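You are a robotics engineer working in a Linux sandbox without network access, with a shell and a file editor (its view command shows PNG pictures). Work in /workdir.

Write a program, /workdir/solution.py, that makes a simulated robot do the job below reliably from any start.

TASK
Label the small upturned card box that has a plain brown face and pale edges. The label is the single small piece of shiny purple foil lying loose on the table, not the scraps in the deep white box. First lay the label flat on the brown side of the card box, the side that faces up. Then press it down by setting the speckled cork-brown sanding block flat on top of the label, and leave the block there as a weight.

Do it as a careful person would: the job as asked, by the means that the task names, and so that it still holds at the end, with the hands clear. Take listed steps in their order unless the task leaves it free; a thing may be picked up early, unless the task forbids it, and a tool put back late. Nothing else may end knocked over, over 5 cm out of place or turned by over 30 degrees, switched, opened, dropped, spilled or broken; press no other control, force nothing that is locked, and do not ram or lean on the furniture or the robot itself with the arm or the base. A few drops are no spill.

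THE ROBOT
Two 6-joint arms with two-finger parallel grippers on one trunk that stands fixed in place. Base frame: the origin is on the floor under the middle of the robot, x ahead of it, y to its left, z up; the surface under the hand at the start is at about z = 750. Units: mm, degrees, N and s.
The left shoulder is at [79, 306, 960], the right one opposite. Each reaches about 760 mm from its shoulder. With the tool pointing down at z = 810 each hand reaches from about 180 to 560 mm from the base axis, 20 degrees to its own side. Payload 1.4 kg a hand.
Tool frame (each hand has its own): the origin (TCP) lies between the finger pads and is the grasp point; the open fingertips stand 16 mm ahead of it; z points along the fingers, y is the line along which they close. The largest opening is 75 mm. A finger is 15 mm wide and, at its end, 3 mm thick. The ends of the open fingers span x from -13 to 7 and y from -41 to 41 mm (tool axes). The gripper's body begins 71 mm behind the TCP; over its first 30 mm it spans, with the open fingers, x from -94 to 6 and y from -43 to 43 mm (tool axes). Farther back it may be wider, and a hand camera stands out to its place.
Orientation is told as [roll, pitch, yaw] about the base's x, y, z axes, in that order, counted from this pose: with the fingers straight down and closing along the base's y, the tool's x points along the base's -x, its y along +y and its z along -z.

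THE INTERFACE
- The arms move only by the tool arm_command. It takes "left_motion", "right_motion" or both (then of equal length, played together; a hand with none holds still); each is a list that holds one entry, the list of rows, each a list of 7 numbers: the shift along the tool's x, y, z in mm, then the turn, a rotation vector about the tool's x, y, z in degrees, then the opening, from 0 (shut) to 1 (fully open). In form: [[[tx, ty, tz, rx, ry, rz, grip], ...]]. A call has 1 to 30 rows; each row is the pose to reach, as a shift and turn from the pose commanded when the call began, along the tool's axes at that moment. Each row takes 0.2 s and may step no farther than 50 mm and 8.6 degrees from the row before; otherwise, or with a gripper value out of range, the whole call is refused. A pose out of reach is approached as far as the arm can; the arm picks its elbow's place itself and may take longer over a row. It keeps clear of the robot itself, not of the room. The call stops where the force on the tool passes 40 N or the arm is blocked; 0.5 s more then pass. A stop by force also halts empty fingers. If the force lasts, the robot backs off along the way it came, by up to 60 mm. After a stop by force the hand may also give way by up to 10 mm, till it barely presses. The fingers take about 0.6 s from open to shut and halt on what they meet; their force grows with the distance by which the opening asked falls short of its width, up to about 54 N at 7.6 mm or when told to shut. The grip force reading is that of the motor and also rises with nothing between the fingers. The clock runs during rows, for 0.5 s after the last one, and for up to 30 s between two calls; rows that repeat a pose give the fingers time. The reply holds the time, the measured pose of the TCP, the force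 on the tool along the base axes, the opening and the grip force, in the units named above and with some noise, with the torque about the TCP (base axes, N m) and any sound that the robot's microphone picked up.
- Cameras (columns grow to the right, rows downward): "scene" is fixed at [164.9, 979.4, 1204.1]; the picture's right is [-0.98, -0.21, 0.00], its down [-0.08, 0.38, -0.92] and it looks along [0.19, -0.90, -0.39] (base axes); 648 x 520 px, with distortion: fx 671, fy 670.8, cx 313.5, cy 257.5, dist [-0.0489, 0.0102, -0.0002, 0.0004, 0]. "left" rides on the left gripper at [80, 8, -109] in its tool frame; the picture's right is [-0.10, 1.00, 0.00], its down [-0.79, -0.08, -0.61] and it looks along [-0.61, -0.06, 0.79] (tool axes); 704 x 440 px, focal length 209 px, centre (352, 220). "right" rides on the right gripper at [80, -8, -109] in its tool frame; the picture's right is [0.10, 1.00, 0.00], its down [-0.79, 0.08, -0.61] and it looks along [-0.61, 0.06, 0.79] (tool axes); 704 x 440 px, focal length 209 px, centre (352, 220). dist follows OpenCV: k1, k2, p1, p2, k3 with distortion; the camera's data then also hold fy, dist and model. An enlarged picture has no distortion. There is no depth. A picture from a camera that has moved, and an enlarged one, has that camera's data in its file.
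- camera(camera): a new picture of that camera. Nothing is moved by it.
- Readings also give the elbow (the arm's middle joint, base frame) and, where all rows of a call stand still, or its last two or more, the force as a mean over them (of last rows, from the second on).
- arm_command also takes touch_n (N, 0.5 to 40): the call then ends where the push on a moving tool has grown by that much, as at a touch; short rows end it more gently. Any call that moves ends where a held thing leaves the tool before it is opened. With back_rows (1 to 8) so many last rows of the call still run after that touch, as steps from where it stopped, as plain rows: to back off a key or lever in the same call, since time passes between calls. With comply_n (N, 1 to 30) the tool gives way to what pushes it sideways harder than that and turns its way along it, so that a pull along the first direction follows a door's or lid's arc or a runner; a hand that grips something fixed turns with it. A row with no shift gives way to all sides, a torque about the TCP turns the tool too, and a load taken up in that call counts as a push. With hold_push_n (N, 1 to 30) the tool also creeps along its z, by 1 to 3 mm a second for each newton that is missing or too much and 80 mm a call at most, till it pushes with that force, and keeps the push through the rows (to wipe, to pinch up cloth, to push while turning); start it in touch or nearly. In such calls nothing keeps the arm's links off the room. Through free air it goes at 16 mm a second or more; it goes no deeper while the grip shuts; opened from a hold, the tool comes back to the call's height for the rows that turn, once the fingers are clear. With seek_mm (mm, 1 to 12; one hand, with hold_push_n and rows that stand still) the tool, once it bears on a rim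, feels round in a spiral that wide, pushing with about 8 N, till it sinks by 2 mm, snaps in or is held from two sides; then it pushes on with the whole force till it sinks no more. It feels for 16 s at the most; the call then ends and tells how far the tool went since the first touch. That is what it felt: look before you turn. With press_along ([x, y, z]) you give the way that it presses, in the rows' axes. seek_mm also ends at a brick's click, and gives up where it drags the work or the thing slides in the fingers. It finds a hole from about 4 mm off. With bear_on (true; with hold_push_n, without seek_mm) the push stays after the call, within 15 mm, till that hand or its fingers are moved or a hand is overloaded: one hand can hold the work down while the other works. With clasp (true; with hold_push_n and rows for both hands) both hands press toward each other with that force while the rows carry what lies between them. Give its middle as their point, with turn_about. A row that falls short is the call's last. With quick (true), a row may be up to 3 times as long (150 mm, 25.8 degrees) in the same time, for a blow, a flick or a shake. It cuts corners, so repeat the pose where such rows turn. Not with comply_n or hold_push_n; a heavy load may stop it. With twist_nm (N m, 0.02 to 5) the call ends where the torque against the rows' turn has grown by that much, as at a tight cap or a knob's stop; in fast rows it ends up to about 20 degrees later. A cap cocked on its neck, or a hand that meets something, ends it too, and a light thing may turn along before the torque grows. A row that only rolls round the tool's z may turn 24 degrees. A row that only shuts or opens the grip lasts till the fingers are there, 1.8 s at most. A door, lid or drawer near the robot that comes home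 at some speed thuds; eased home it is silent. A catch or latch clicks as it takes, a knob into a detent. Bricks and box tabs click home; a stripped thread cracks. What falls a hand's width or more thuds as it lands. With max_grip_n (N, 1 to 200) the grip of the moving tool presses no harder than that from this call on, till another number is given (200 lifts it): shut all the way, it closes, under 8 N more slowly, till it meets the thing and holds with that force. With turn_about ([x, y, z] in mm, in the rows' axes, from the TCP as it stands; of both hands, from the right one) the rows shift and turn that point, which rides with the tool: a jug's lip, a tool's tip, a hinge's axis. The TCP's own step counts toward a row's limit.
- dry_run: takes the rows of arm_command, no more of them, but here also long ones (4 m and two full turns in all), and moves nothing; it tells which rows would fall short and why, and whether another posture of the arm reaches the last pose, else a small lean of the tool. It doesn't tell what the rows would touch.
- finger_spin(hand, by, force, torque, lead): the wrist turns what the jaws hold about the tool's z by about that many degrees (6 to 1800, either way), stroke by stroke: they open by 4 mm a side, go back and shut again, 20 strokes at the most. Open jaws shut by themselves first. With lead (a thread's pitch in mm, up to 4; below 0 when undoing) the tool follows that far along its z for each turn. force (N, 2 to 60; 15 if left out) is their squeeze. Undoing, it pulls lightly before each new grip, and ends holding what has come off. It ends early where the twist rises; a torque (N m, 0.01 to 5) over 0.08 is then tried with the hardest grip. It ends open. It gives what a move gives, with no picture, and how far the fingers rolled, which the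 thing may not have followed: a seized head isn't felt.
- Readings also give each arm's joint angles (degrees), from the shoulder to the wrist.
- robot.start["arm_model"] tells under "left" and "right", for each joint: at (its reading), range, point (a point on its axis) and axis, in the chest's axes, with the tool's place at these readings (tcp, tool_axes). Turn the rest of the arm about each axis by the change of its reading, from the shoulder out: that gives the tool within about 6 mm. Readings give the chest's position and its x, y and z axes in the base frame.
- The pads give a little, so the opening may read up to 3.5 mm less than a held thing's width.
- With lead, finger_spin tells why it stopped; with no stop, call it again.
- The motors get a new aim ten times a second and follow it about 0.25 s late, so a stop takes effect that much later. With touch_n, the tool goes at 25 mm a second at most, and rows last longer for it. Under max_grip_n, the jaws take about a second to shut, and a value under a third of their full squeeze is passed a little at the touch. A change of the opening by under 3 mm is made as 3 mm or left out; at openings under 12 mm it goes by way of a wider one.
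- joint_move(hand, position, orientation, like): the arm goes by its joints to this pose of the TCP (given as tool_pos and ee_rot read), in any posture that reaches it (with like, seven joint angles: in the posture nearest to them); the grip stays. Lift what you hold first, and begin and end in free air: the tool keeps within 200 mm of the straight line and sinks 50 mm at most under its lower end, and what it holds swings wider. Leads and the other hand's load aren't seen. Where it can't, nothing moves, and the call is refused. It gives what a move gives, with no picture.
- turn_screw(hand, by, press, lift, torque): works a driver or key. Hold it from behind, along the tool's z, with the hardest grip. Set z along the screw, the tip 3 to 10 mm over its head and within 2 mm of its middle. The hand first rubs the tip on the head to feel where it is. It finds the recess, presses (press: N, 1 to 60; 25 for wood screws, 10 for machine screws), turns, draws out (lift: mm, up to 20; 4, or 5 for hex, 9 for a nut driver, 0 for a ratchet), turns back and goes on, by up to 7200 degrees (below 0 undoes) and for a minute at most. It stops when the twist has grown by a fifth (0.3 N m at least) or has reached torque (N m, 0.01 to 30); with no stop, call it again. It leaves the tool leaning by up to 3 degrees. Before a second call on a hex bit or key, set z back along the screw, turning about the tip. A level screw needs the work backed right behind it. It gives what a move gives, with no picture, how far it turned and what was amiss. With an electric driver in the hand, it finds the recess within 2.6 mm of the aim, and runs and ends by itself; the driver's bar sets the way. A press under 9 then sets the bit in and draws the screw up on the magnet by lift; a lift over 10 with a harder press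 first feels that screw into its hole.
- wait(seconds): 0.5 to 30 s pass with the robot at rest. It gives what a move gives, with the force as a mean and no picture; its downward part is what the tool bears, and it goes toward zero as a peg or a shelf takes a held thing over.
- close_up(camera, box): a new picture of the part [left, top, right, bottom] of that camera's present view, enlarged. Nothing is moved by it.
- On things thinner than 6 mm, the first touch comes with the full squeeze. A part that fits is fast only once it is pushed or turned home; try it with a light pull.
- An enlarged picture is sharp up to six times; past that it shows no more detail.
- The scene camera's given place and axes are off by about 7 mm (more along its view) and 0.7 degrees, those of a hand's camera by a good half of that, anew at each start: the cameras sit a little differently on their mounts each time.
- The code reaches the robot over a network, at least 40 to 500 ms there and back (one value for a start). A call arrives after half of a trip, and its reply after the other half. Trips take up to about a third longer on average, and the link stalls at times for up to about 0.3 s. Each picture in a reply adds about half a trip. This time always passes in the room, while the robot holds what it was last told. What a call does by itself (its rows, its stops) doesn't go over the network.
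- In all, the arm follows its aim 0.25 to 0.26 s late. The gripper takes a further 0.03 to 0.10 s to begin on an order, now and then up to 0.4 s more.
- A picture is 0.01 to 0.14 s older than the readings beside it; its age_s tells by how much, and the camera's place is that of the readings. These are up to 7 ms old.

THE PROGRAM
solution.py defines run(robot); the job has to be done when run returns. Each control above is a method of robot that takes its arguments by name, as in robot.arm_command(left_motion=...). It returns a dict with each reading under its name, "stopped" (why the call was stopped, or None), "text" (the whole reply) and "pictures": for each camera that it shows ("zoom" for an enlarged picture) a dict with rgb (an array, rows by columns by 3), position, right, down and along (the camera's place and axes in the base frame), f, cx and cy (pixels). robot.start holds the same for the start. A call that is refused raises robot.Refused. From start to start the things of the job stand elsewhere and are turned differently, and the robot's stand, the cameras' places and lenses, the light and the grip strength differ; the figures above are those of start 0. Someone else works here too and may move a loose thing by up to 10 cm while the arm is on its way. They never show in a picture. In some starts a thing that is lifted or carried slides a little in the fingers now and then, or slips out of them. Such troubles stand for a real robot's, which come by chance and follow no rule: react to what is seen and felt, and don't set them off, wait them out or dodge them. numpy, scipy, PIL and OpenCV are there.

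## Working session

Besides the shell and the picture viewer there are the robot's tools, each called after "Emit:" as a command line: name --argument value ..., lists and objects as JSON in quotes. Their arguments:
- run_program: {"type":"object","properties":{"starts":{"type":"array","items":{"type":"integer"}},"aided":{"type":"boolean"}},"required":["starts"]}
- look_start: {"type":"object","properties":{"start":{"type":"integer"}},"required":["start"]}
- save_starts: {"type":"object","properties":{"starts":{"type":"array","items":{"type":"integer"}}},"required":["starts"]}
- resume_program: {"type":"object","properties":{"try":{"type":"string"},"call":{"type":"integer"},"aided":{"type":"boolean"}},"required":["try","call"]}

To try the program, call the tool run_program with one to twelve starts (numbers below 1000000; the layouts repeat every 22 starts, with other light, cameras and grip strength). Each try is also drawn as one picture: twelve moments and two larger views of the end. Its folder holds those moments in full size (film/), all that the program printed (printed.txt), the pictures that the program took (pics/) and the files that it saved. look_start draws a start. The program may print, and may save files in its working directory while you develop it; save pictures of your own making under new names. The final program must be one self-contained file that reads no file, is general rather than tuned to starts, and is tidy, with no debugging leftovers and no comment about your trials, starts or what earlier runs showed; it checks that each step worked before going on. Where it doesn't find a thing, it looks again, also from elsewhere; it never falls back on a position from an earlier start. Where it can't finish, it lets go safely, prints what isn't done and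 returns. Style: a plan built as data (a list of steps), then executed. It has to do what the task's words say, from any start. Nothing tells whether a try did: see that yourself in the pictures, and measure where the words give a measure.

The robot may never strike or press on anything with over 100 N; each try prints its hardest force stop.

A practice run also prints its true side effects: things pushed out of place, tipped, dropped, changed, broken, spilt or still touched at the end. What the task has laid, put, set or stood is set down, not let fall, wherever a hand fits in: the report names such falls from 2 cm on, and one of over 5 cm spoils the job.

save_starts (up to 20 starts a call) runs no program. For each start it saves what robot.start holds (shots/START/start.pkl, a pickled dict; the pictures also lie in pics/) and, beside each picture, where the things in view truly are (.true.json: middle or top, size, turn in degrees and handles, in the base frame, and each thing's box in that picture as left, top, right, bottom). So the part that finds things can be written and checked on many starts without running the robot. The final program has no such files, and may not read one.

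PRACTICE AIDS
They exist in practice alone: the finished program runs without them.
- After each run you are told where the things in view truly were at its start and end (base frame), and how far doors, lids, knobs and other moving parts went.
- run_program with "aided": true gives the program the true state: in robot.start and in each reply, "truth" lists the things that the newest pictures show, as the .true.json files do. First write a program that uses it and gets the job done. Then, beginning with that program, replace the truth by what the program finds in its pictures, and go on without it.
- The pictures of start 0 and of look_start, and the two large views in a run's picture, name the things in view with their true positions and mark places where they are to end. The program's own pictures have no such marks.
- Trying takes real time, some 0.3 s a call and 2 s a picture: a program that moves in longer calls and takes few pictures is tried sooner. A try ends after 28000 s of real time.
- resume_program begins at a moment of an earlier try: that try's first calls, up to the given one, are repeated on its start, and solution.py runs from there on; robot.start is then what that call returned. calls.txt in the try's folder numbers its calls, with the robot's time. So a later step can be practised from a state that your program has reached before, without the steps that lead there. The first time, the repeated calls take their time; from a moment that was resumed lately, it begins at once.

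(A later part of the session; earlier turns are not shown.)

```bash
cd /workdir; cat src/d_job.py
```

```text
# ---------------------------------------------------------------- handling

LIGHT, FIRM = 5.0, 10.0  # pushes, in N
PINCHES = [(5.0, 28.0), (6.0, 28.0), (7.0, 28.0), (10.0, 28.0), (14.0, 31.0), (14.0, 36.0)]  # push and spread


def rub(arm, opening):
    """Move the fingertips on the label. If it follows one of them, that one bears harder and is eased for next time."""
    travel, before = opening - arm.opening, label_offset(arm.look())
    arm.grip(*np.linspace(arm.opening, opening, round(abs(travel) / 5) + 1)[1:])
    after = label_offset(arm.look())
    if before is not None and after is not None:
        arm.roll = np.clip(arm.roll + 0.7 * np.clip(2 * (after[1] - before[1]) / travel, -1, 1), -3.0, 2.0)


def draw_out(arm, hand, opening):
    """Press firmly where the fingertips rest and part them, so that they draw the foil between them flat."""
    arm.bear_down(hand._replace(xy=arm.position[:2]), FIRM)
    rub(arm, opening)


def pinch_label(job, arm, hand):
    """Press both fingertips on the foil and draw them together, so that they hold it by a low ridge."""
    press, spread = PINCHES[min(job.missed_pinches, len(PINCHES) - 1)]
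    spread = max(16.0, spread - max(0.0, 0.9 * LABEL.length - job.sheet.length))  # less if it has a ridge already
    arm.grip(spread)
    arm.bear_down(hand, press)
    arm.calibration.learn_height(arm.linkage.pose(arm.joints)[0][2], hand.z)
    rub(arm, 0.0)
    job.label_smoothed, job.strokes = False, 0
    job.missed_pinches = job.missed_pinches + 1 if arm.width < SHUT else 0
    if job.missed_pinches:
        arm.grip(spread)
        raise Setback("the fingertips slid over the label")


def spread_label(arm, hand):
    arm.bear_down(hand, LIGHT)
    arm.let_go(6.0, 12.0)
    draw_out(arm, hand, 36.0)


def clasp_block(job, arm, hand):
    arm.move(above(hand), hand.yaw, arm.CREEP)
    if arm.position[2] > hand.z + 6:
        raise Setback("the fingers met something beside the sanding block")
    arm.grip(BLOCK.width + 6, BLOCK.width, BLOCK.width - 12)


def release_block(arm, hand):
    """Let go at the first light touch: a push on the block would squeeze the foil out from under it."""
    arm.touch_lightly(hand)
    arm.let_go(OPEN)


Grasp = namedtuple("Grasp", "hold hover half_width take release measure")

GRASPS = {
    LABEL: Grasp(Hold((0.0, 0.0), 90.0, 1.0), 20.0, 52.0, pinch_label, spread_label, label_hold),
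    BLOCK: Grasp(Hold((4.0, 0.0), 0.0, 10.0), 34.0, 74.0, clasp_block, release_block, block_hold),
}
Way = namedtuple("Way", "cost yaw pitch")

PITCHES = np.arange(0.0, 25.0, 3.0)
EASY_PITCH = 12.0
HAND_MIDDLE, HAND_LENGTH = 37.0, 105.0  # the hand at the height of the box, ahead of tips that are on the table
PARKING = {"left": (260.0, 340.0, 975.0), "right": (260.0, -330.0, 975.0)}
VANTAGE_POINTS = {"left": [(330.0, 230.0), (310.0, 420.0), (300.0, 60.0), (410.0, 300.0), (230.0, 250.0)],
                  "right": [(240.0, -120.0), (330.0, -240.0), (320.0, -80.0)]}
VANTAGE_Z = 950.0
MOST_SHIFT = 140.0  # a sighting farther from a thing's known place counts only once it has been missed there
FLAT = 0.86  # openness from which the label needs no more smoothing
MOST_STROKES = 6


class Job:
    """The two arms, what is known of the three things, and the moves that the steps are made of."""

    def __init__(self, robot):
        self.left, self.right = Arm(robot, "left"), Arm(robot, "right")
        self.places = {}
        self.origins = []  # places from which things were taken
        self.parked = set()
        self.sheet = None  # the label as it was last seen lying
        self.label_smoothed, self.strokes, self.missed_pinches = False, 0, 0
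        for arm in (self.right, self.left):
            self.note(View(arm, robot.start["pictures"][arm.side]))

    # looking

    def note(self, view):
        """Take in what a picture shows; tell the places of the things in it that are not held."""
        arm, seen, known = view.arm, {}, self.places.get
        if arm.load is not None:
            self.check_load(view)
            view.hide(arm.load, held_place(arm.place, arm.hold))
        held = (self.left.load, self.right.load)
        stacked = BLOCK not in held and known(BOX) and find_block_on(view, known(BOX), known(BLOCK))
        if stacked:
            view.hide(BLOCK, stacked)
        seen[BOX] = find_solid(view, BOX, known(BOX))
        if BLOCK not in held:
            seen[BLOCK] = stacked or find_solid(view, BLOCK, known(BLOCK))
        sheet = LABEL not in held and find_label(view, seen[BOX] or known(BOX), known(LABEL))
        if sheet:
            seen[LABEL], self.sheet = sheet.place, sheet
        elif stacked and self.is_on_box(LABEL):
            seen[LABEL] = foil_beside(view, stacked)
        seen = {thing: place for thing, place in seen.items()
                if place and distance(place.xy, known(thing, place).xy) < MOST_SHIFT}
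        for thing in filter(self.is_on_box, (LABEL, BLOCK)):
            self.places[thing] = carried(known(thing), known(BOX), seen.get(BOX, known(BOX)))
        self.places.update(seen)
        return seen

    def check_load(self, view):
        arm, thing = view.arm, view.arm.load
        hold = GRASPS[thing].measure(view)
        if hold is None:
            self.places[thing] = held_place(arm.place, arm.hold)._replace(z=TABLE_Z)  # the first place to look
            arm.let_go(OPEN)
            raise Setback(f"the {thing.name} is not in the hand")
        arm.hold = hold

    def look(self, arm):
        return self.note(arm.look())

    def use(self, arm):
        """Get the other hand out of the way."""
        self.park(self.right if arm is self.left else self.left)
        self.parked.discard(arm)
        return arm

    def park(self, arm):
        if arm not in self.parked:
            x, y, z = PARKING[arm.side]
            arm.travel([*arm.position[:2], z], arm.yaw)
            arm.travel([x, y, z], 0.0, upright=True)
            self.parked.add(arm)

    def survey(self, arm, xy):
        """Look over the table from high up."""
        self.use(arm).travel([*xy, VANTAGE_Z], arm.heading(np.array(xy)), upright=True)
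        view = arm.look()
        self.note(view)
        return view

    def locate(self, thing):
        """The thing's last known place; if there is none, both hands search the table."""
        for arm in (self.left, self.right):
            for xy in VANTAGE_POINTS[arm.side]:
                if thing not in self.places:
                    self.survey(arm, xy)
        if thing not in self.places:
            raise Setback(f"the {thing.name} is nowhere to be seen")
        return self.places[thing]

    def viewpoints(self, arm, thing, yaw):
        """Where to hold the hand to see a thing, best first. A block in the hand hides what is right below it."""
        place = self.locate(thing)
        offsets = [(25.0, -110.0), (25.0, 110.0), (110.0, 0.0)] if arm.load is BLOCK else [(25.0, 0.0), (70.0, 0.0)]
        yaws = [arm.heading(place.xy)] if yaw is None else [yaw, arm.heading(place.xy)]
        z = max(TRAVEL_Z, place.z + thing.height + 70)
        points = [moved(Place(place.xy, yaw, z), offset) for yaw in yaws for offset in offsets]
        return [point for point in points if arm.reaches(above(point), point.yaw)] or points

    def inspect(self, arm, thing, yaw=None):
        """Measure a thing's place from near by. If it is not there, search for it and try again."""
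        for _ in range(3):
            place = self.locate(thing)
            for point in self.viewpoints(arm, thing, yaw)[:2]:
                self.use(arm).travel(above(point), point.yaw, upright=True)
                seen = self.look(arm).get(thing)
                if seen:
                    break
            if seen is None:
                del self.places[thing]
            elif distance(seen.xy, place.xy) < 45:
                return seen
        raise Setback(f"the {thing.name} is not where it seemed to be")

    # reaching

    def way_to(self, arm, thing, place, hold, pitches=PITCHES):
        """The yaw and pitch that suit the hand best for a thing at a place, or None if it cannot get there."""
        grasp, heading, box, ways = GRASPS[thing], arm.heading(place.xy), self.places.get(BOX), []
        first = hand_place(place, hold, heading).yaw
        for yaw in (first, first + 180):
            hand = hand_place(place, hold, yaw)
            body = rectangle(moved(hand, (HAND_MIDDLE, 0.0)), HAND_LENGTH, 2 * grasp.half_width)
            if box and place.z < BOX_TOP and gap(body[:, :2], rectangle(box, BOX.length, BOX.width)[:, :2]) < 0:
                continue
            for pitch in pitches:
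                if all(arm.reaches(above(hand, height), yaw, pitch) for height in (grasp.hover, -10.0)):
                    ways.append(Way(pitch + abs(wrap(yaw - heading + 15)) / 100, yaw, pitch))
                    break
        return min(ways, default=None)

    def way_to_pick(self, arm, thing):
        """The block stays level only if the hand keeps its pitch, so that has to do for the way to the label too."""
        hold = GRASPS[thing].hold
        onward = thing is BLOCK and arm is self.left and self.is_on_box(LABEL) \
            and self.way_to(arm, thing, self.places[LABEL], hold)
        return self.way_to(arm, thing, self.places[thing], hold, PITCHES[PITCHES >= (onward.pitch if onward else 0)])

    def yaw_to_put(self, arm, place):
        """How to turn the hand for a place. If it cannot get there with its present hold, it gives that hold up."""
        thing = arm.load
        way = self.way_to(arm, thing, place, arm.hold, [arm.pitch, *(PITCHES if thing is LABEL else ())])
        if way is None:
            self.put_aside(arm)
            raise Setback(f"the {arm.side} hand cannot bring the {thing.name} to {np.round(place.xy)}")
        arm.pitch = way.pitch
        return way.yaw

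    def hover_over(self, arm, thing):
        """Bring the open hand to rest just over a thing, by sight; tell where the thing lies."""
        grasp, place = GRASPS[thing], self.inspect(arm, thing)
        way = self.way_to_pick(arm, thing)
        if way is None:
            raise Setback(f"the {arm.side} hand cannot get at the {thing.name}")
        hand = hand_place(place, grasp.hold, way.yaw)
        arm.pitch = way.pitch
        arm.travel(above(hand, grasp.hover), hand.yaw)
        for _ in range(4):
            arm.settle(above(hand, grasp.hover), hand.yaw, arm.CARRY)
            seen = self.look(arm).get(thing)
            if seen is None or distance(seen.xy, place.xy) > 25 or abs(wrap(seen.yaw - place.yaw, 180)) > 20:
                raise Setback(f"the {thing.name} has gone from under the hand")
            hand = hand_place(seen, grasp.hold, hand.yaw)
            if distance(hand.xy, arm.position[:2]) < 4.5 and abs(wrap(hand.yaw - arm.yaw)) < 4:
                return seen
        raise Setback(f"the hand does not come to rest over the {thing.name}")

    def pick(self, arm, thing):
        """Take a thing from where it lies, lift it and see that it is held."""
        grasp, place = GRASPS[thing], self.hover_over(arm, thing)
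        grasp.take(self, arm, hand_place(place, grasp.hold, arm.yaw))
        arm.load, arm.hold = thing, grasp.hold._replace(below=arm.position[2] - place.z)
        self.origins.append(self.places.pop(thing))
        arm.move(above(arm.place, 20.0), pace=arm.CREEP)
        arm.rise()
        self.look(arm)

    def put(self, arm, place, yaw):
        """Lower the held thing until it rests at a place, let go and lift the hand away."""
        thing, hand, before = arm.load, hand_place(place, arm.hold, yaw), dict(self.places)
        if distance(arm.position[:2], hand.xy) > 60:
            arm.travel(above(hand), hand.yaw)
        arm.settle(above(hand, 30.0), hand.yaw)
        for other, seen in self.look(arm).items():
            if other is BOX and place.z == BOX_TOP and distance(seen.xy, before[BOX].xy) > 12:
                raise Setback("the card box has been moved")
        GRASPS[thing].release(arm, hand_place(place, arm.hold, yaw))
        self.places[thing] = place
        self.withdraw(arm, thing)

    def stroke_label(self, arm, edge):
        """Draw the label flat along an edge (1, -1), or else slide it to the middle of the box."""
        label = self.hover_over(arm, LABEL)
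        hand = moved(hand_place(label, GRASPS[LABEL].hold, arm.yaw), (edge * (self.sheet.width / 2 - 11), 0.0))
        arm.grip(np.clip(self.sheet.length - 28, 14.0, 34.0))
        arm.bear_down(hand, LIGHT)
        if edge:
            draw_out(arm, hand, arm.opening + 20)
        else:
            arm.move([*(hand.xy + 1.3 * (self.places[BOX].xy - label.xy)), hand.z - LIGHT], hand.yaw, arm.CREEP)
        self.withdraw(arm, LABEL)
        self.inspect(arm, LABEL, hand.yaw)

    def withdraw(self, arm, thing):
        arm.move(above(arm.place, thing.height + 8), pace=arm.CREEP)
        arm.rise()
        arm.grip(OPEN)

    def free_places(self, arm, reachers, views, count=20, cell=5.0):
        """Places for the held thing, on bare cloth among the known things and near these arms; the best first."""
        grid = table_grid(cell)
        bare = sum(view.sample(np.where(view.cloth, 1, -1) * ~view.hidden, grid, TABLE_Z) for view in views) > 0.5
        room = cell * cv2.distanceTransform(grown(shrunk(grown(bare, 1), 2), 1).astype(np.uint8), cv2.DIST_L2, 5)
        known = np.array([place.xy for place in (*self.origins, *self.places.values())])
        on_table = ((grid > known.min(axis=0) - 25) & (grid < known.max(axis=0) + 25)).all(axis=-1)
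        far = np.max([np.linalg.norm(grid - other.linkage.foot, axis=-1) for other in reachers], axis=0)
        merit = np.where(on_table & (room > arm.load.length / 2 + 10),
                         np.minimum(room, 90.0) - 0.5 * np.maximum(far - 420, 0), -np.inf)
        for _ in range(count):
            index = np.unravel_index(merit.argmax(), merit.shape)
            if merit[index] == -np.inf:
                return
            yield Place(grid[index], np.mean([other.heading(grid[index]) for other in reachers]) + arm.hold.turn,
                        TABLE_Z)
            merit[np.linalg.norm(grid - grid[index], axis=-1) < 20] = -np.inf

    def put_aside(self, arm, *others):
        """Set what a hand holds on the table, where the other arms reach it too, or else back where it came from."""
        thing, views = arm.load, []
        if thing is None:
            return
        for xy in VANTAGE_POINTS[arm.side]:
            views.append(self.survey(arm, xy))
            for place in self.free_places(arm, (arm, *others), views):
                way = self.way_to(arm, thing, place, arm.hold, [arm.pitch])
                if way and all(self.way_to(other, thing, place, GRASPS[thing].hold, [0.0, EASY_PITCH])
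                               for other in others):
                    return self.put(arm, place, way.yaw)
        way = self.way_to(arm, thing, self.origins[-1], arm.hold, [arm.pitch])
        self.put(arm, self.origins[-1], way.yaw if way else arm.yaw)

    def regain(self, arm):
        """After a setback: lift the hand and see what it still holds."""
        if arm.load is not None:
            self.check_load(arm.look())
        arm.rise()
        if arm.load is None and arm.opening < OPEN:
            arm.grip(OPEN)

    # what has been achieved

    def is_on_box(self, thing):
        return BOX in self.places and thing in self.places and self.places[thing].z == BOX_TOP

    def box_is_free(self):
        return BOX in self.places and not self.is_on_box(BLOCK)

    def is_at_hand(self, thing):
        """Whether both hands are free and the left one is well placed to take the thing."""
        if thing not in self.places or self.left.load or self.right.load:
            return False
        left, right = (self.way_to_pick(arm, thing) for arm in (self.left, self.right))
        return bool(left) and left.pitch <= max(EASY_PITCH, right.pitch if right else np.inf)

    def label_is_laid(self):
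        return self.is_on_box(LABEL) and self.label_smoothed and lies_on(self.places[BOX], self.places[LABEL].xy, 26.0)

    def block_is_set(self):
        """Whether the block stands well within the box's rim and covers the label."""
        if not (self.label_is_laid() and self.is_on_box(BLOCK)):
            return False
        box, block, label = (self.places[thing] for thing in (BOX, BLOCK, LABEL))
        return lies_on(box, block.xy, 20.0) and bool((np.abs(offset_in(block, label.xy)) < [20.0, 12.0]).all())


# ---------------------------------------------------------------- the steps

def find_box(job):
    job.inspect(job.left, BOX)


def free_box(job):
    """A block that has come to stand amiss on the box is lifted off again."""
    if job.is_on_box(BLOCK):
        job.pick(job.left, BLOCK)


def bring_near(job, thing):
    """If a thing lies too far off for the left hand, the right one sets it down between the two."""
    job.put_aside(job.left)
    if job.right.load is None:
        xy = job.locate(thing).xy
        job.inspect(min(job.left, job.right, key=lambda arm: distance(arm.linkage.foot, xy)), thing)
        if job.is_at_hand(thing):
            return
        job.pick(job.right, thing)
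    job.put_aside(job.right, job.left)
    job.inspect(job.right, thing)


def pick_up(job, thing):
    job.pick(job.left, thing)


def lay_label(job):
    arm = job.left
    yaw = job.yaw_to_put(arm, job.locate(BOX)._replace(z=BOX_TOP))
    box = job.inspect(arm, BOX, yaw)
    job.put(arm, box._replace(z=BOX_TOP), yaw)
    job.inspect(arm, LABEL, yaw)


def smooth_label(job):
    """Draw out what is left of the ridge at either edge of the label, and keep it in the middle of the box."""
    job.put_aside(job.left)
    for _ in range(2 * MOST_STROKES):
        if distance(job.locate(LABEL).xy, job.locate(BOX).xy) > 14:
            job.stroke_label(job.left, 0)
        elif job.sheet.openness < FLAT and job.strokes < MOST_STROKES:
            job.strokes += 1
            job.stroke_label(job.left, 1 if job.strokes % 2 else -1)
    job.label_smoothed = True


def weigh_down(job):
    arm = job.left
    yaw = job.yaw_to_put(arm, job.places[LABEL])
    label = job.inspect(arm, LABEL, yaw)
    if not job.label_is_laid():
        raise Setback("the label no longer lies in the middle of the box")
    job.put(arm, label, yaw)
    job.inspect(arm, BLOCK, yaw)


def clear_hands(job):
    job.park(job.left)
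    job.park(job.right)


Step = namedtuple("Step", "name action arguments achieved")

PLAN = [
    Step("find the card box", find_box, (), lambda job: BOX in job.places),
    Step("have its brown face free", free_box, (), Job.box_is_free),
    Step("bring the label within reach", bring_near, (LABEL,),
         lambda job: job.box_is_free() and job.is_at_hand(LABEL)),
    Step("pick up the label", pick_up, (LABEL,), lambda job: job.left.load is LABEL),
    Step("lay the label on the box", lay_label, (), lambda job: job.box_is_free() and job.is_on_box(LABEL)),
    Step("smooth the label out", smooth_label, (), lambda job: job.box_is_free() and job.label_is_laid()),
    Step("bring the block within reach", bring_near, (BLOCK,),
         lambda job: job.box_is_free() and job.label_is_laid() and job.is_at_hand(BLOCK)),
    Step("pick up the block", pick_up, (BLOCK,), lambda job: job.label_is_laid() and job.left.load is BLOCK),
    Step("set the block on the label", weigh_down, (), Job.block_is_set),
    Step("take the hands clear", clear_hands, (), lambda job: job.block_is_set() and len(job.parked) == 2),
]
MOST_SETBACKS = 12


def succeeds(robot, name, action, *arguments):
    try:
        action(*arguments)
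        return True
    except (Setback, robot.Refused) as trouble:
        print(f"{name}: {trouble}")
        return False


def carry_out(step, job):
    step.action(job, *step.arguments)
    if not step.achieved(job):
        raise Setback("the check afterwards failed")


def run(robot):
    job, index, setbacks = Job(robot), 0, 0
    arms = (job.left, job.right)
    while index < len(PLAN) and setbacks <= MOST_SETBACKS:
        if not succeeds(robot, PLAN[index].name, carry_out, PLAN[index], job):
            setbacks += 1
            for arm in arms:
                succeeds(robot, "recover", job.regain, arm)
        index = max((i + 1 for i, step in enumerate(PLAN) if step.achieved(job)), default=0)
    if index == len(PLAN):
        print("Done: the label lies on the box, under the sanding block.")
        return
    for arm in arms:
        succeeds(robot, "put down what is held", job.put_aside, arm)
        succeeds(robot, "take the hand clear", job.park, arm)
    print("Not done:", "; ".join(step.name for step in PLAN[index:]))
```

```bash
cd /workdir; cat tools/dev.py; cat tools/x21.py; cat tools/vw.py; cat tools/top.py; ls runs/041_start45 runs/041_start45/pics | head -80
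```

```text
# ================= DEV WRAPPER =================
import pickle, time, traceback
np.set_printoptions(precision=1, suppress=True, linewidth=220, sign=' ')
_L = open('dev.txt', 'w'); _LOG = []; _VIEWS = []; _S = dict(truth={}, t=0, n=0)
def _p(*a):
    print('%3d %5.1f' % (_S['n'], _S['t']), *a, file=_L, flush=True)
def _lyaw(t):
    c = np.array(t['own_corners']); return bearing((c[2] - c[1] + c[3] - c[0])[:2])
def _truth(o):
    for t in o.get('truth') or []:
        if t['name'] == 'offcut of foil' and t['centre'][2] > 900 and t['centre'][0] > 380 and t['centre'][1] < -100: continue
        for k, th in (('offcut of foil', LABEL), ('upturned card box', BOX), ('sanding block', BLOCK)):
            if t['name'] == k: _S['truth'][th] = t
def _tr(th):
    t = _S['truth'].get(th)
    if not t: return ''
    if th is LABEL:
        c = t.get('own_corners') or t.get('corners') or []
        c = np.array(c); y = bearing((c[2] - c[1] + c[3] - c[0])[:2])
        return 'foil%s L%.0f/%.0f W%.0f/%.0f y%.0f z%s o%.2f' % ([int(q) for q in t['centre']], distance(c[0,:2],c[3,:2]), distance(c[1,:2],c[2,:2]), distance(c[0,:2],c[1,:2]), distance(c[2,:2],c[3,:2]), y, [int(q) for q in c[:,2] - c[:,2].min()], t.get('lies_open'))
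    return '%s%s y%s ft%s' % (th.name[:4], t['centre'], t.get('yaw'), t.get('foot_top_z'))
class _Robot:
    def __init__(s, r): s.r = r; s.start = r.start; s.Refused = r.Refused; _truth(r.start); _LOG.append(dict(r.start))
    def __getattr__(s, n):
        def f(**k):
            o = getattr(s.r, n)(**k); _S['n'] += 1; _S['t'] = o.get('t', _S['t']); _truth(o); _S['last'] = o
            _LOG.append({**o, 'call': (n, k)}); return o
        return f
def _wrap(cls, name, after):
    f = getattr(cls, name) if not isinstance(cls, dict) else cls[name]
    def g(*a, **k):
        r = f(*a, **k); after(r, *a, **k); return r
    if isinstance(cls, dict): cls[name] = g
    else: setattr(cls, name, g)
def _F(a): return np.array(_S['last'][a.side + '_ft_force'])
_wrap(Arm, 'move', lambda r, a, p, yaw=None, pace=36, **o: _p(a.side[0], 'move' + (' TOUCH %s ' % r + str(_S['last']['stopped'])[:150] + _tr(LABEL) if o else ''), np.array(p, float), 'y%.0f p%.0f v%d' % (a.yaw, a.pitch, pace), 'err', a.position - p, 'dy%.1f' % (0 if yaw is None else wrap(a.yaw - yaw)), 'F', _F(a), 'w%.1f' % a.width, _tr(a.load) if a.load else ''))
_fl = Arm._fly
def _fly(a, p, y, v):
    _mv = a.move; box = []
    def mv(*x, **k):
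        r = _mv(*x, **k); box.append((r, a.aim.copy())); return r
    a.move = mv
    try: _fl(a, p, y, v)
    finally: del a.move
    ang = np.linalg.norm(rotation_vector(a.pose()[1] @ a.pose(box[0][0])[1].T))
    if not np.allclose(box[0][1], a.aim): _p('#### RESYNC', a.position, np.array(p), 'ang%.1f' % ang)
    elif ang > 1.2: _p('   ang%.1f' % ang)
Arm._fly = _fly
_wrap(Arm, 'grip', lambda r, a, *o: _p(a.side[0], 'grip', o[-1], 'w', a.width, 'F', _F(a)[2], a.position, _tr(LABEL), _tr(BLOCK)))
_wrap(Calibration, 'learn_height', lambda r, c, a, b: _p('   learn_height', c.bias))
_wrap(Arm, '_play', lambda r, a, aims, o: len(aims) == 1 and _p('    step z%.1f' % a.position[2], 'F', _F(a), _tr(BLOCK), _tr(LABEL)[:20]))
_wrap(Job, 'withdraw', lambda r, j, a, t: _p('####   withdrawn', _tr(t)))
def _note(r, job, view):
    a = view.arm; c = a.calibration; s = ''
    for th, pl in r.items():
        t = _S['truth'].get(th)
        s += ' %s' % th.name[:4] + (str(np.r_[pl.xy - t['centre'][:2], wrap(pl.yaw - (_lyaw(t) if th is LABEL else t['yaw']) - (90 if th is BOX else 0), 180)]) if t else '@' + str(np.r_[pl.xy, pl.yaw])) + ('^' if pl.z > 760 else '')
    _p(a.side[0], 'LOOK', s, 'len%.0f o%.2f' % (job.sheet.length, job.sheet.openness) if LABEL in r else '', '| b', c.bias, 'sd', np.sqrt(np.diag(c.spread)), 'tw%.1f' % c.twist, 'm', c.mount - c.nominal_mount, len(c.mount_shifts), ('hold %s %.1f' % (np.array(a.hold.offset), a.hold.below)) if a.hold else '')
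_wrap(Job, 'note', _note)
_vi = View.__init__
def _vinit(v, arm, pic):
    import copy
    c = arm.calibration
    _VIEWS.append(dict(n=_S['n'], side=arm.side, pic=pic, joints=arm.joints.copy(), width=arm.width, pitch=arm.pitch, load=arm.load and arm.load.name, hold=arm.hold and tuple(arm.hold), white=arm.white,
                       cal={k: copy.deepcopy(x) for k, x in c.__dict__.items() if k != 'sightings'}, truth={k.name: x for k, x in _S['truth'].items()},
                       places={k.name: tuple(x) for k, x in _S['job'].places.items()} if 'job' in _S else {}))
    _vi(v, arm, pic)
View.__init__ = _vinit
_ji = Job.__init__
def _jinit(j, r):
    _ji(j, r); _S['job'] = j
Job.__init__ = _jinit
def _step(s):
    def act(job, *a):
        _p('=====', s.name)
        try:
            s.action(job, *a)
            if s.name[:3] in ('pic', 'lay', 'set', 'smo'): _p('####', s.name[:4], _tr(LABEL), _tr(BLOCK) if s.name[:3] == 'set' else '')
        except Exception as e:
            _p('####!!!!!', s.name, repr(e), _tr(LABEL)); raise
    return s._replace(action=act)
PLAN[:] = [_step(s) for s in PLAN]
_run = run
def run(robot):
    try: _run(_Robot(robot))
    except Exception: traceback.print_exc(); _p(traceback.format_exc())
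    finally:
        _p('#### END', 't%.0f' % _S['t'], _tr(LABEL), _tr(BOX), _tr(BLOCK))
        pickle.dump(dict(start={k: v for k, v in _LOG[0].items()}, views=_VIEWS, log=[{k: v for k, v in o.items() if k != 'pictures'} for o in _LOG]), open('dev.pkl', 'wb'))
_rub = rub
def rub(arm, opening):
    def C(): return np.array(_S['truth'][LABEL]['own_corners'], float)
    r0, A, o0 = arm.roll, arm.pose()[1], arm.opening; c = A[:2, 1]; h0 = arm.position
    try: a = np.sort(C()[:, :2] @ c)
    except Exception: return _rub(arm, opening)
    _rub(arm, opening); b = np.sort(C()[:, :2] @ c); h = (arm.position - h0)[:2] @ c
    _p('#### RUB %.0f>%.0f roll %.1f meas %.1f true share %.1f seen %.1f gain %.0f hand %.0f' % (o0, opening, r0, np.degrees(A[2, 1]), 2 * ((b - a).mean() - h) / (opening - o0), (arm.roll - r0) / 0.7, (b - a)[2:].mean() - (b - a)[:2].mean(), h), re.sub(r' z\[.*?\]', '', _tr(LABEL)))
import re

PLAN[:] = PLAN[:6]
# vw.py run n1 n2 ... : montage of the hand pictures taken at these call numbers
import sys,pickle,cv2,numpy as np
def load(d): return pickle.load(open(d+'/dev.pkl','rb'))
if __name__=='__main__':
    ims=[];D=None
    for a in sys.argv[1:]:
        if not a.isdigit(): D=load(a);name=a[5:];continue
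        for v in D['views']:
            if v['n']==int(a):
                im=np.ascontiguousarray(v['pic']['rgb'][...,::-1]); cv2.putText(im,f"{name} {a} {v['side']}",(5,18),0,0.55,(0,255,255),1,cv2.LINE_AA); ims.append(im)
    if len(ims)%2: ims.append(ims[0]*0)
    cv2.imwrite('/workdir/view/a.png',np.vstack([np.hstack(ims[i:i+2]) for i in range(0,len(ims),2)]))
# top.py run n1 n2 ...: crops round the purple label, enlarged
import sys,pickle,cv2,numpy as np
ims=[]
for a in sys.argv[1:]:
    if not a.isdigit(): D=pickle.load(open(a+'/dev.pkl','rb'));name=a[5:];continue
    for v in D['views']:
        if v['n']==int(a):
            im=np.ascontiguousarray(v['pic']['rgb'][...,::-1]); f=im.astype(float)+2
            m=(np.log(f[...,2]/f[...,1])>0.3)&(np.log(f[...,0]/f[...,1])>0.3)&(f.max(2)>30)
            n,l,s,c=cv2.connectedComponentsWithStats(cv2.dilate(m.astype(np.uint8),np.ones((5,5))))
            k=1+s[1:,4].argmax(); x,y=np.int32(c[k]); x=np.clip(x,60,644);y=np.clip(y,50,390)
            cr=cv2.resize((255*(im[y-50:y+50,x-60:x+60]/255.)**0.6).astype(np.uint8),None,fx=3.3,fy=3.3,interpolation=cv2.INTER_CUBIC)
            cv2.putText(cr,f"{name} {a}",(5,18),0,0.55,(0,255,255),1,cv2.LINE_AA); ims.append(cr)
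while len(ims)%3: ims.append(ims[0]*0)
cv2.imwrite('/workdir/view/a.png',np.vstack([np.hstack(ims[i:i+3]) for i in range(0,len(ims),3)]))
runs/041_start45:
calls.txt
dev.pkl
dev.txt
film
film.png
pics
printed.txt
solution.py

runs/041_start45/pics:
000_left.json
000_left.png
000_right.json
000_right.png
000_scene.json
000_scene.png
005_left.json
005_left.png
007_left.json
007_left.png
011_left.json
011_left.png
015_left.json
015_left.png
017_left.json
017_left.png
024_left.json
024_left.png
027_left.json
027_left.png
030_left.json
030_left.png
033_left.json
033_left.png
036_left.json
036_left.png
039_left.json
039_left.png
042_left.json
042_left.png
044_left.json
044_left.png
052_left.json
052_left.png
055_left.json
055_left.png
061_left.json
061_left.png
063_left.json
063_left.png
067_left.json
067_left.png
073_left.json
073_left.png
076_left.json
076_left.png
082_left.json
082_left.png
084_left.json
084_left.png
088_left.json
088_left.png
098_left.json
098_left.png
101_left.json
101_left.png
104_left.json
104_left.png
111_left.json
111_left.png
113_left.json
113_left.png
119_left.json
119_left.png
121_left.json
121_left.png
125_left.json
125_left.png
127_left.json
```

```bash
cd /workdir; cut -c1-220 runs/041_start45/dev.txt | head -120; cat runs/041_start45/printed.txt | head -20
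```

```text
  0   0.0 r LOOK  card[10.8 -5.  -2.5] sand[ 0.7 -8.  -2.4] labe[ 2.8 -6.6 -4.2] len67 o0.97 | b [-2.1 -2.8  2.8] sd [ 0.4  0.6  2.9] tw0.0 m [-6.2  0.8  2.9] 1 
  0   0.0 l LOOK  card[ 2.1 -6.2 -0.4] sand[  4.1 -14.9   0.1] labe[ 2.2 -8.5  0.4] len68 o0.94 | b [-0.5  0.5  1.5] sd [ 0.6  0.5  1.6] tw0.0 m [-2.  -2.7  1.4] 1 
  0   0.0 ===== find the card box
  1   2.0 r move [ 281.5 -178.4  975. ] y-0 p0 v36 err [-0.  -1.1 -1.7] dy0.1 F [-0.4  0.8  2.3] w74.9 
  2   4.3 r move [ 260. -330.  975.] y0 p0 v36 err [-0.5  0.1  2.8] dy0.1 F [ 2.7  1.1  0.7] w74.9 
  3   6.6 l move [ 360.4  148.6  889. ] y-27 p0 v36 err [-0.5 -0.  -1.8] dy-0.2 F [ 0.4 -1.1  1.1] w74.9 
  4   6.6 l LOOK  card[ 1.7 -4.9  0.1] sand[  4.5 -15.7   0.4] labe[ 0.9 -5.4 -1. ] len70 o0.92 | b [-0.9  0.2  0.6] sd [ 0.5  0.5  1.2] tw-0.4 m [-2.  -2.7  1.4] 2 
  4   6.6 ===== pick up the label
  5   9.8 l move [342.1 -50.3 864. ] y-53 p0 v36 err [-1.4  0.3  0.6] dy-0.2 F [-5.1  5.3 -1. ] w74.9 
  6   9.8 l LOOK  sand[ -3.1 -22.8  -1.4] labe[ -2.8 -13.5  -2.2] len71 o1.00 | b [-0.9  0.1  0.5] sd [ 0.5  0.5  1.5] tw-1.3 m [-2.  -2.7  1.4] 2 
  7  11.8 l move [322.2 -58.5 864. ] y-65 p0 v36 err [-1.3  0.7 -2.7] dy-0.2 F [ 4.1 -6.3  0.2] w74.9 
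  8  14.2 l move [322.2 -58.5 771. ] y-65 p0 v22 err [ 0.9  0.6  0.6] dy-0.2 F [-0.1 -0.3  1.6] w74.9 
  9  14.2 l LOOK  sand[ -3.2 -19.8  -1.4] labe[ -3.7 -12.6   0.3] len69 o1.03 | b [-0.9  0.2 -0.1] sd [ 0.6  0.5  1.5] tw-1.3 m [-2.  -2.7  1.3] 3 
 10  16.1 l grip 28.0 w 27.6 F 1.7 [322.8 -57.2 769.3] foil[325, -45, 754] L66/68 W48/48 y27 z[7, 0, 2, 6] o1.00 sand[395.0, -168.0, 765.0] y115.0 ft[750.0, 780.0]
 11  18.6 l move [321.3 -57.6 746. ] y-63 p0 v5 err [ 1.1 -1.1  8.8] dy0.0 F [ 0.  -0.9  4.8] w27.6 
 11  18.6    learn_height [-0.9 -0.2 -3.9]
 13  21.6 l grip 0.0 w 0.0 F 5.1 [323.7 -57.7 750.8] foil[322, -48, 754] L66/55 W48/35 y34 z[0, 7, 12, 11] o0.94 sand[395.0, -168.0, 765.0] y115.0 ft[750.0, 780.0]
 14  21.6 #### RUB 28>0 roll -0.6 meas -0.4 true share 0.4 seen 0.4 gain -6 hand 0 foil[322, -48, 754] L66/55 W48/35 y34 o0.94
 15  23.6 l grip 28.0 w 28.1 F 0.7 [323.3 -57.1 752. ] foil[325, -48, 753] L66/55 W47/46 y41 z[0, 10, 5, 11] o1.00 sand[395.0, -168.0, 765.0] y115.0 ft[750.0, 780.0]
 15  23.6 ####!!!!! pick up the label Setback('the fingertips slid over the label') foil[325, -48, 753] L66/55 W47/46 y41 z[0, 10, 5, 11] o1.00
 16  26.2 l move [323.3 -57.1 864. ] y-62 p0 v22 err [ 1.2  2.3 -1. ] dy0.2 F [ 1.5 -2.9  0.1] w28.1 
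 17  27.7 l grip 75.0 w 74.6 F -0.3 [323.9 -54.6 863.3] foil[325, -48, 753] L67/57 W48/46 y40 z[0, 7, 6, 8] o1.00 sand[395.0, -168.0, 765.0] y115.0 ft[750.0, 780.0]
 17  27.7 ===== pick up the label
 18  29.3 l move [338.  -47.8 864. ] y-54 p0 v36 err [-0.5  0.8 -1.4] dy-0.0 F [-5.   5.5 -0.8] w74.6 
 19  29.3 l LOOK  sand[ -0.7 -19.1  -0.8] labe[ -0.3 -10.7   1.6] len64 o0.84 | b [-1.  -0.5 -3.5] sd [ 0.7  0.5  1.4] tw-1.3 m [-2.  -2.7  1.3] 4 
 20  31.1 l move [324.7 -58.7 864. ] y-48 p0 v36 err [ 0.6  0.4 -2. ] dy0.1 F [  7.7 -10.3   0.3] w74.6 
 21  33.4 l move [324.7 -58.7 771. ] y-48 p0 v22 err [-1.5 -0.   0.6] dy0.1 F [-0.9  1.6  2.1] w74.6 
 22  33.4 l LOOK  sand[ -5.2 -18.9  -1.8] labe[ -3.2 -12.   -3.7] len62 o0.88 | b [-1.  -0.4 -3.5] sd [ 0.7  0.6  1.6] tw-1.3 m [-2.  -2.7  1.3] 5 
 23  35.2 l move [321.8 -60.  771. ] y-53 p0 v22 err [-1.2  1.5 -1.5] dy0.1 F [-2.9  4.8  0.8] w74.6 
 24  35.2 l LOOK  sand[ -5.3 -19.8  -1.2] labe[ -3.8 -12.7  -4.6] len62 o0.89 | b [-1.  -0.5 -3.4] sd [ 0.8  0.6  1.7] tw-1.3 m [-2.  -2.7  1.2] 6 
 25  37.2 l grip 28.0 w 28.3 F 0.2 [320.9 -58.5 769.6] foil[325, -48, 753] L67/57 W48/46 y40 z[0, 7, 6, 8] o1.00 sand[395.0, -168.0, 765.0] y115.0 ft[750.0, 780.0]
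 26  39.7 l move [321.2 -60.7 745. ] y-54 p0 v5 err [-1.   1.   6.4] dy-0.0 F [ 1.3 -1.5  5.3] w28.3 
 26  39.7    learn_height [-1.  -0.5 -3.8]
 28  47.1 l grip 0.0 w 1.7 F 3.7 [320.2 -59.7 751. ] foil[325, -50, 755] L45/31 W27/46 y40 z[11, 0, 1, 9] o0.64 sand[395.0, -168.0, 765.0] y115.0 ft[750.0, 780.0]
 29  47.1 #### RUB 28>0 roll -0.3 meas -0.3 true share -0.0 seen 0.2 gain -24 hand -1 foil[325, -50, 755] L45/31 W27/46 y40 o0.64
 30  49.5 l move [319.7 -61.1 771. ] y-54 p0 v5 err [ 1.8  0.9 -2. ] dy0.0 F [ 0.1  0.6 -1.4] w1.7 foil[326, -51, 770] L48/34 W30/45 y36 z[15, 0, 5, 10] o0.65
 31  51.8 l move [321.5 -60.2 865. ] y-55 p0 v22 err [-0.4  0.3  1.7] dy-0.2 F [-5.   8.7 -2.2] w1.7 foil[325, -53, 869] L49/33 W29/45 y35 z[15, 0, 5, 11] o0.64
 32  51.8 l LOOK   | b [-1.  -0.5 -3.8] sd [ 0.8  0.6  1. ] tw-1.3 m [-2.  -2.7  1.2] 6 hold [-1.8  2.1] 1.0
 32  51.8 #### pick foil[325, -53, 868] L49/33 W29/45 y35 z[15, 0, 5, 11] o0.64 
 32  51.8 ===== lay the label on the box
 33  56.6 l move [ 362.5  158.5  889. ] y-6 p0 v22 err [-0.2  1.8 -1.1] dy-0.1 F [ 3.7 -1.6 -0.2] w1.7 foil[365, 162, 893] L50/33 W26/44 y87 z[11, 0, 3, 9] o0.62
 34  56.6 l LOOK  card[ 2.2 -4.9 -1.5] sand[ -1.8 -21.   -1.2]  | b [-1.6  0.2  0. ] sd [ 0.5  0.5  1.3] tw-1.6 m [-2.  -2.7  1.2] 6 hold [-1.5  1.1] 1.0
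 35  59.5 l move [ 339.5  159.8  850. ] y-7 p0 v10 err [-1.1  2.1 -0.4] dy0.1 F [ 3.9 -0.1 -0.1] w1.7 foil[341, 166, 851] L50/34 W26/44 y86 z[11, 0, 3, 9] o0.64
 36  59.5 l LOOK  card[ 0.3 -6.7 -1.9] sand[ -5.6 -20.6  -1.1]  | b [-1.6  0.7 -1.2] sd [ 0.5  0.5  1.2] tw-1.6 m [-2.  -2.7  1.2] 6 hold [-1.3  1.9] 1.0
 37  63.0 l move [ 339.2  159.   815. ] y-8 p0 v5 err [-1.2  0.7  3.6] dy-0.2 F [ 0.3  0.2  5.5] w1.7 foil[341, 164, 824] L47/31 W23/43 y89 z[5, 0, 0, 9] o0.60
 38  64.3 l move [ 338.   159.6  812.5] y-7 p0 v5 err [ 0.2  0.8  5.9] dy0.1 F [ 2.  -1.   8.2] w1.7 foil[341, 164, 824] L47/31 W23/43 y89 z[5, 0, 0, 9] o0.60
 39  66.0 l grip 12.0 w 11.8 F 0.1 [ 337.7  160.4  819.8] foil[340, 162, 824] L48/34 W25/45 y95 z[8, 1, 0, 6] o0.60 sand[395.0, -168.0, 765.0] y115.0 ft[750.0, 780.0]
 40  67.5 l move [ 337.7  160.4  810. ] y-7 p0 v5 err [ 0.6 -0.2  8.2] dy0.2 F [ 4.1 -1.6 10. ] w11.8 
 41  69.2 l move [ 338.3  160.1  807.5] y-8 p0 v5 err [ 0.  -0.2 10.4] dy-0.3 F [ 1.2 -1.3 11.9] w11.8 
 43  77.3 l grip 36.0 w 35.8 F 1.5 [ 338.1  159.6  819.4] foil[339, 152, 824] L51/33 W28/43 y93 z[5, 0, 0, 6] o0.57 sand[395.0, -168.0, 765.0] y115.0 ft[750.0, 780.0]
 44  77.3 #### RUB 12>36 roll -0.2 meas -0.4 true share -0.9 seen -0.9 gain 0 hand -0 foil[339, 152, 824] L51/33 W28/43 y93 o0.57
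 45  79.5 l move [ 338.2  159.7  833.8] y-8 p0 v5 err [ 0.2  0.4  0.9] dy0.0 F [ 0.9 -0.9 -1.6] w35.8 
 46  80.7 l move [ 338.5  160.1  864. ] y-8 p0 v22 err [ 0.6  1.3 -1.2] dy-0.0 F [ 0.9 -0.6 -2. ] w35.8 
 47  82.0 l grip 75.0 w 74.9 F -1.9 [ 339.3  161.3  864. ] foil[339, 152, 824] L50/34 W27/41 y94 z[6, 1, 0, 6] o0.59 sand[395.0, -168.0, 765.0] y115.0 ft[750.0, 780.0]
 47  82.0 ####   withdrawn foil[339, 152, 824] L50/34 W27/41 y94 z[6, 1, 0, 6] o0.59
 48  83.3 l move [ 363.   158.5  895. ] y-6 p0 v36 err [-0.8  2.3 -1.2] dy0.0 F [-5.9  3.1 -2.1] w74.9 
 49  83.3 l LOOK  card[ 1.5 -4.  -1.9] sand[ -3.1 -18.9  -1.2] labe[ 1.9 -2.7 -7.2]^ len50 o0.54 | b [-1.6  0.3  0.9] sd [ 0.4  0.4  1.2] tw-1.6 m [-2.  -2.7  1.2] 6 
 49  83.3 #### lay  foil[339, 152, 824] L50/34 W27/41 y94 z[6, 1, 0, 6] o0.59 
 49  83.3 ===== smooth the label out
 50  86.0 l move [ 362.9  137.5  895. ] y-28 p0 v36 err [-0.7  0.3 -1.7] dy0.2 F [-4.   1.4 -0.5] w74.9 
 51  86.0 l LOOK  card[ 1.2 -7.2 -2.3] sand[ -5.2 -25.   -1.7] labe[ 1.3 -5.7 -7.3]^ len50 o0.54 | b [-1.6 -0.1  0.3] sd [ 0.4  0.4  1.2] tw-1.6 m [-1.9 -2.7  1. ] 7 
 52  88.5 l move [ 340.3  146.3  864. ] y-3 p0 v36 err [-1.1  0.7 -0.6] dy-0.0 F [ 2.1 -1.2 -1.3] w74.9 
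 53  89.8 l move [ 340.3  146.3  840. ] y-3 p0 v22 err [-0.8  1.2 -1.6] dy0.1 F [-1.4  0.4  0.7] w74.9 
 54  89.8 l LOOK  card[ 0.7 -5.3 -1.7] sand[ -3.1 -18.3  -1.2] labe[ 1.1 -3.8 -6.7]^ len50 o0.55 | b [-1.3  0.5  0.1] sd [ 0.4  0.4  1.1] tw-1.6 m [-1.9 -2.7  1. ] 8 
 55  91.8 l grip 22.341705322265625 w 22.3 F 1.3 [ 339.5  147.7  838. ] foil[339, 152, 824] L50/34 W27/41 y94 z[6, 1, 0, 6] o0.59 sand[395.0, -168.0, 765.0] y115.0 ft[750.0, 780.0]
 56  94.3 l move [ 351.6  147.7  815. ] y-3 p0 v5 err [-1.4  0.3  5.1] dy-0.2 F [-4.9  1.4  4. ] w22.3 
 57  96.0 l move [ 350.2  148.   810. ] y-3 p0 v5 err [-0.5 -1.6  9.3] dy-0.2 F [ 2.2 -0.4 10.1] w22.3 
 58  97.7 l move [ 349.7  146.4  807.5] y-3 p0 v5 err [ 0.2 -0.1 11.7] dy-0.1 F [ 3.4 -1.3 12.1] w22.3 
 60 100.7 l grip 42.341705322265625 w 42.5 F 0.6 [ 349.7  146.7  821. ] foil[343, 150, 824] L51/36 W27/43 y92 z[17, 0, 2, 12] o0.61 sand[395.0, -168.0, 765.0] y115.0 ft[750.0, 780.0]
 61 100.7 #### RUB 22>42 roll -0.8 meas -1.1 true share -0.2 seen -0.0 gain 3 hand 0 foil[343, 150, 824] L51/36 W27/43 y92 o0.61
 62 103.0 l move [ 349.9  146.5  835.4] y-2 p0 v5 err [-0.4 -0.5 -0.4] dy0.0 F [ 3.2 -0.5 -1.3] w42.5 
 63 104.3 l move [ 349.5  146.   864. ] y-2 p0 v22 err [-0.7  0.8  0.7] dy0.0 F [-0.4  0.5 -1.6] w42.5 
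 64 105.8 l grip 75.0 w 74.9 F -1.8 [ 348.9  146.6  865.7] foil[342, 150, 824] L50/36 W28/44 y92 z[13, 1, 0, 11] o0.61 sand[395.0, -168.0, 765.0] y115.0 ft[750.0, 780.0]
 64 105.8 ####   withdrawn foil[342, 150, 824] L50/36 W28/44 y92 z[13, 1, 0, 11] o0.61
 65 107.1 l move [ 365.1  147.1  895. ] y-3 p0 v36 err [-0.7  1.6  0.7] dy-0.1 F [-4.4  0.9 -1. ] w74.9 
 66 107.1 l LOOK  card[ 1.9 -4.  -2.1] sand[ -3.3 -17.5  -1.1] labe[ 1.8 -2.8 -9.9]^ len50 o0.53 | b [-1.4  0.3  1.1] sd [ 0.4  0.4  1.2] tw-1.6 m [-1.9 -2.7  1. ] 8 
 67 109.6 l move [ 365.8  135.4  895. ] y-28 p0 v36 err [ 0.1  0.6 -0.3] dy0.1 F [-2.1  0.8  0.1] w74.9 
 68 109.6 l LOOK  card[ 1.4 -6.9 -2.3] sand[ -5.2 -23.3  -1.9] labe[  1.3  -5.5 -10.4]^ len50 o0.55 | b [-1.4 -0.   0.4] sd [ 0.4  0.4  1.2] tw-1.6 m [-1.9 -2.7  1. ] 9 
 69 112.0 l move [ 343.3  144.5  864. ] y-9 p0 v36 err [ 0.8  0.1 -1.2] dy-0.1 F [ 4.5 -2.9 -0.7] w74.9 
 70 113.2 l move [ 343.3  144.5  840. ] y-8 p0 v22 err [-1.4 -0.5 -1.7] dy-0.0 F [ 0.5  0.5  2.1] w74.9 
 71 113.2 l LOOK  card[ 0.6 -6.2 -1.9] sand[ -4.  -20.4  -1.6] labe[  0.9  -5.2 -13.5]^ len50 o0.54 | b [-1.4  0.5  0.1] sd [ 0.4  0.4  1.2] tw-1.6 m [-1.9 -2.7  1.1] 10 
 72 115.1 l grip 22.119583129882812 w 22.6 F 1.0 [ 341.   144.7  835.9] foil[342, 150, 824] L50/36 W28/44 y92 z[13, 1, 0, 11] o0.61 sand[395.0, -168.0, 765.0] y115.0 ft[750.0, 780.0]
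 73 117.4 l move [ 342.9  144.8  815. ] y-11 p0 v5 err [-1.4 -0.2  5. ] dy0.1 F [-0.1  0.1  5.8] w21.6 
 74 118.9 l move [ 341.5  144.6  812.5] y-12 p0 v5 err [-0.4 -0.5  7.3] dy-0.1 F [ 2.9  0.6  8.8] w21.6 
 75 121.2 l move [ 334.6  164.3  815. ] y-12 p0 v5 err [ 5.2 -3.8  5.6] dy-0.2 F [ 2.4 -2.6  2.4] w21.6 
 76 123.1 l move [ 339.8  160.5  834.6] y-12 p0 v5 err [-1.  -0.9 -2.1] dy0.0 F [-2.7  0.4 -0.9] w21.6 
 77 124.6 l move [ 338.7  159.7  864. ] y-12 p0 v22 err [ 0.4 -1.5  1.1] dy0.0 F [ 0.7  0.5 -2. ] w21.6 
 78 125.9 l grip 75.0 w 74.9 F -1.1 [ 339.5  158.   867.2] foil[334, 168, 823] L54/36 W24/44 y75 z[2, 0, 5, 9] o0.61 sand[395.0, -168.0, 765.0] y115.0 ft[750.0, 780.0]
 78 125.9 ####   withdrawn foil[334, 168, 823] L54/36 W24/44 y75 z[2, 0, 5, 9] o0.61
 79 127.2 l move [ 367.4  139.9  895. ] y-11 p0 v36 err [ 1.3  0.5 -2.4] dy0.0 F [-3.2  1.9 -1.2] w74.9 
 80 127.2 l LOOK  card[ 1.2 -6.  -2.2] sand[ -5.4 -20.4  -1.5] labe[ 5.1 -3.6 -3.6]^ len51 o0.50 | b [-1.4  0.2  0.7] sd [ 0.4  0.4  1.2] tw-1.6 m [-1.9 -2.7  1.1] 10 
 81 129.3 l move [ 361.6  153.5  895. ] y-26 p0 v36 err [ 0.4 -1.3 -1. ] dy-0.0 F [ 3.9 -1.5  0.8] w74.9 
 82 129.3 l LOOK  card[ 1.4 -6.6 -2.3] sand[ -5.1 -23.7  -1.9] labe[  2.7  -5.7 -14.3]^ len51 o0.50 | b [-1.5  0.  -0. ] sd [ 0.4  0.4  1.2] tw-1.6 m [-1.9 -2.7  1.1] 11 
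 83 130.9 l move [ 336.7  162.3  864. ] y-29 p0 v36 err [-0.3 -0.8 -0.3] dy0.0 F [ 4.3 -0.4 -0.6] w74.9 
 84 132.2 l move [ 336.7  162.3  840. ] y-29 p0 v22 err [ 1.2 -1.1 -0.5] dy-0.2 F [ 0.5 -0.4  1.8] w74.9 
 85 132.2 l LOOK  card[-0.3 -6.2 -2.2] sand[ -4.7 -24.   -1.7] labe[  1.5  -5.4 -14.5]^ len49 o0.49 | b [-1.4  0.1 -1.1] sd [ 0.4  0.4  1.2] tw-1.6 m [-1.9 -2.7  1.2] 12 
 86 134.2 l grip 21.420024871826172 w 21.4 F 1.0 [ 337.6  161.3  837.6] foil[334, 168, 823] L54/36 W24/44 y75 z[2, 0, 5, 9] o0.61 sand[395.0, -168.0, 765.0] y115.0 ft[750.0, 780.0]
 87 136.7 l move [ 328.   166.8  815. ] y-29 p0 v5 err [ 2.6 -0.1  4.3] dy0.0 F [ 3.2 -2.3  4.6] w21.4 
 88 138.2 l move [ 330.6  166.8  812.5] y-29 p0 v5 err [-0.1 -0.1  6.3] dy0.0 F [-0.1  1.   7.5] w21.4 
 89 139.7 l move [ 330.5  166.7  810. ] y-29 p0 v5 err [-0.1 -0.6  8.6] dy0.0 F [-0.5 -1.   9.5] w21.4 
 90 141.3 l move [ 330.4  166.1  807.5] y-30 p0 v5 err [-0.   0.2 10.8] dy-0.1 F [-1.6  1.2 11.1] w21.4 
 92 143.8 l grip 41.42002487182617 w 41.3 F 0.9 [ 330.3  166.5  819.7] foil[331, 172, 822] L55/35 W25/41 y68 z[0, 0, 6, 11] o0.61 sand[395.0, -168.0, 765.0] y115.0 ft[750.0, 780.0]
 93 143.8 #### RUB 21>41 roll -0.8 meas -0.8 true share 0.1 seen 0.0 gain 1 hand -1 foil[331, 172, 822] L55/35 W25/41 y68 o0.61
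 94 146.0 l move [ 330.3  165.7  834.1] y-30 p0 v5 err [ 0.2  1.2  0.5] dy0.0 F [ 0.1  0.8 -0.9] w41.3 
 95 147.3 l move [ 330.6  166.8  864. ] y-30 p0 v22 err [-0.2  0.1 -0. ] dy-0.2 F [ 1.4 -1.  -1.1] w41.3 
 96 148.6 l grip 75.0 w 74.9 F -2.7 [ 330.2  167.4  864.3] foil[330, 172, 823] L55/34 W25/42 y69 z[2, 0, 6, 11] o0.62 sand[395.0, -168.0, 765.0] y115.0 ft[750.0, 780.0]
 96 148.6 ####   withdrawn foil[330, 172, 823] L55/34 W25/42 y69 z[2, 0, 6, 11] o0.62
 97 149.9 l move [ 357.3  150.3  895. ] y-29 p0 v36 err [ 0.2 -1.1 -1.4] dy0.1 F [-4.6  3.4 -0.9] w74.9 
 98 149.9 l LOOK  card[ 0.8 -6.6 -2.2] sand[ -4.5 -23.7  -1.1] labe[  3.2  -6.3 -10.6]^ len53 o0.49 | b [-1.5 -0.2  0.2] sd [ 0.4  0.4  1.2] tw-1.6 m [-1.9 -2.7  1.2] 13 
 99 151.5 l move [ 355.7  154.6  895. ] y-26 p0 v36 err [ 0.8 -1.4 -1. ] dy-0.2 F [ 4.1 -2.6  0.1] w74.9 
100 151.5 l LOOK  card[ 2.3 -5.3 -1.9] sand[ -1.1 -23.3  -1.5] labe[  4.7  -5.  -11. ]^ len53 o0.49 | b [-1.5 -0.3 -0.1] sd [ 0.4  0.4  1.2] tw-1.6 m [-2.  -2.7  1.3] 14 
101 153.2 l move [ 334.7  167.   864. ] y-32 p0 v36 err [ 0.6 -1.8 -0.8] dy-0.2 F [ 5.  -2.3 -0.2] w74.9 
102 154.5 l move [ 334.7  167.   840. ] y-32 p0 v22 err [-0.9  0.3 -0.6] dy0.0 F [-0.6 -1.5  2. ] w74.9 
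103 154.5 l LOOK  card[-0.4 -5.2 -2. ] labe[  0.8  -5.2 -16.1]^ len52 o0.49 | b [-1.3  0.1 -0.7] sd [ 0.3  0.3  0.4] tw-1.6 m [-2.  -2.7  1.2] 15 
104 156.5 l move [ 330.8  166.8  840. ] y-37 p0 v22 err [-1.4  0.2 -0.1] dy-0.0 F [ 2.5 -0.9 -1. ] w74.9 
105 156.5 l LOOK  card[-1.1 -6.8 -2.3] labe[  0.2  -7.  -17.1]^ len52 o0.49 | b [-1.1  0.4 -1.4] sd [ 0.3  0.3  0.4] tw-1.6 m [-2.  -2.7  1.2] 16 
106 158.7 l grip 23.581985473632812 w 23.3 F 0.0 [ 329.8  166.8  839. ] foil[330, 172, 823] L55/34 W25/42 y69 z[2, 0, 6, 11] o0.62 sand[395.0, -168.0, 765.0] y115.0 ft[750.0, 780.0]
107 161.2 l move [ 336.4  160.2  815. ] y-38 p0 v5 err [ 0.6  0.6  3.9] dy-0.0 F [-1.6  0.6  4.2] w23.3 
108 162.5 l move [ 337.   160.7  812.5] y-38 p0 v5 err [ 0.8  1.2  6. ] dy0.1 F [-1.1  1.   8.2] w23.3 
109 163.9 l move [ 337.8  161.9  810. ] y-38 p0 v5 err [ 0.2  0.5  8.3] dy0.1 F [ 0.7 -1.2  9.7] w23.3 
pick up the label: the fingertips slid over the label
Done: the label lies on the box, under the sanding block.
```

```bash
cd /workdir; python3 tools/top.py runs/041_start45 9 12 14 22 27 29 32 42 44 54 71 85
```

```text
(no output)
```

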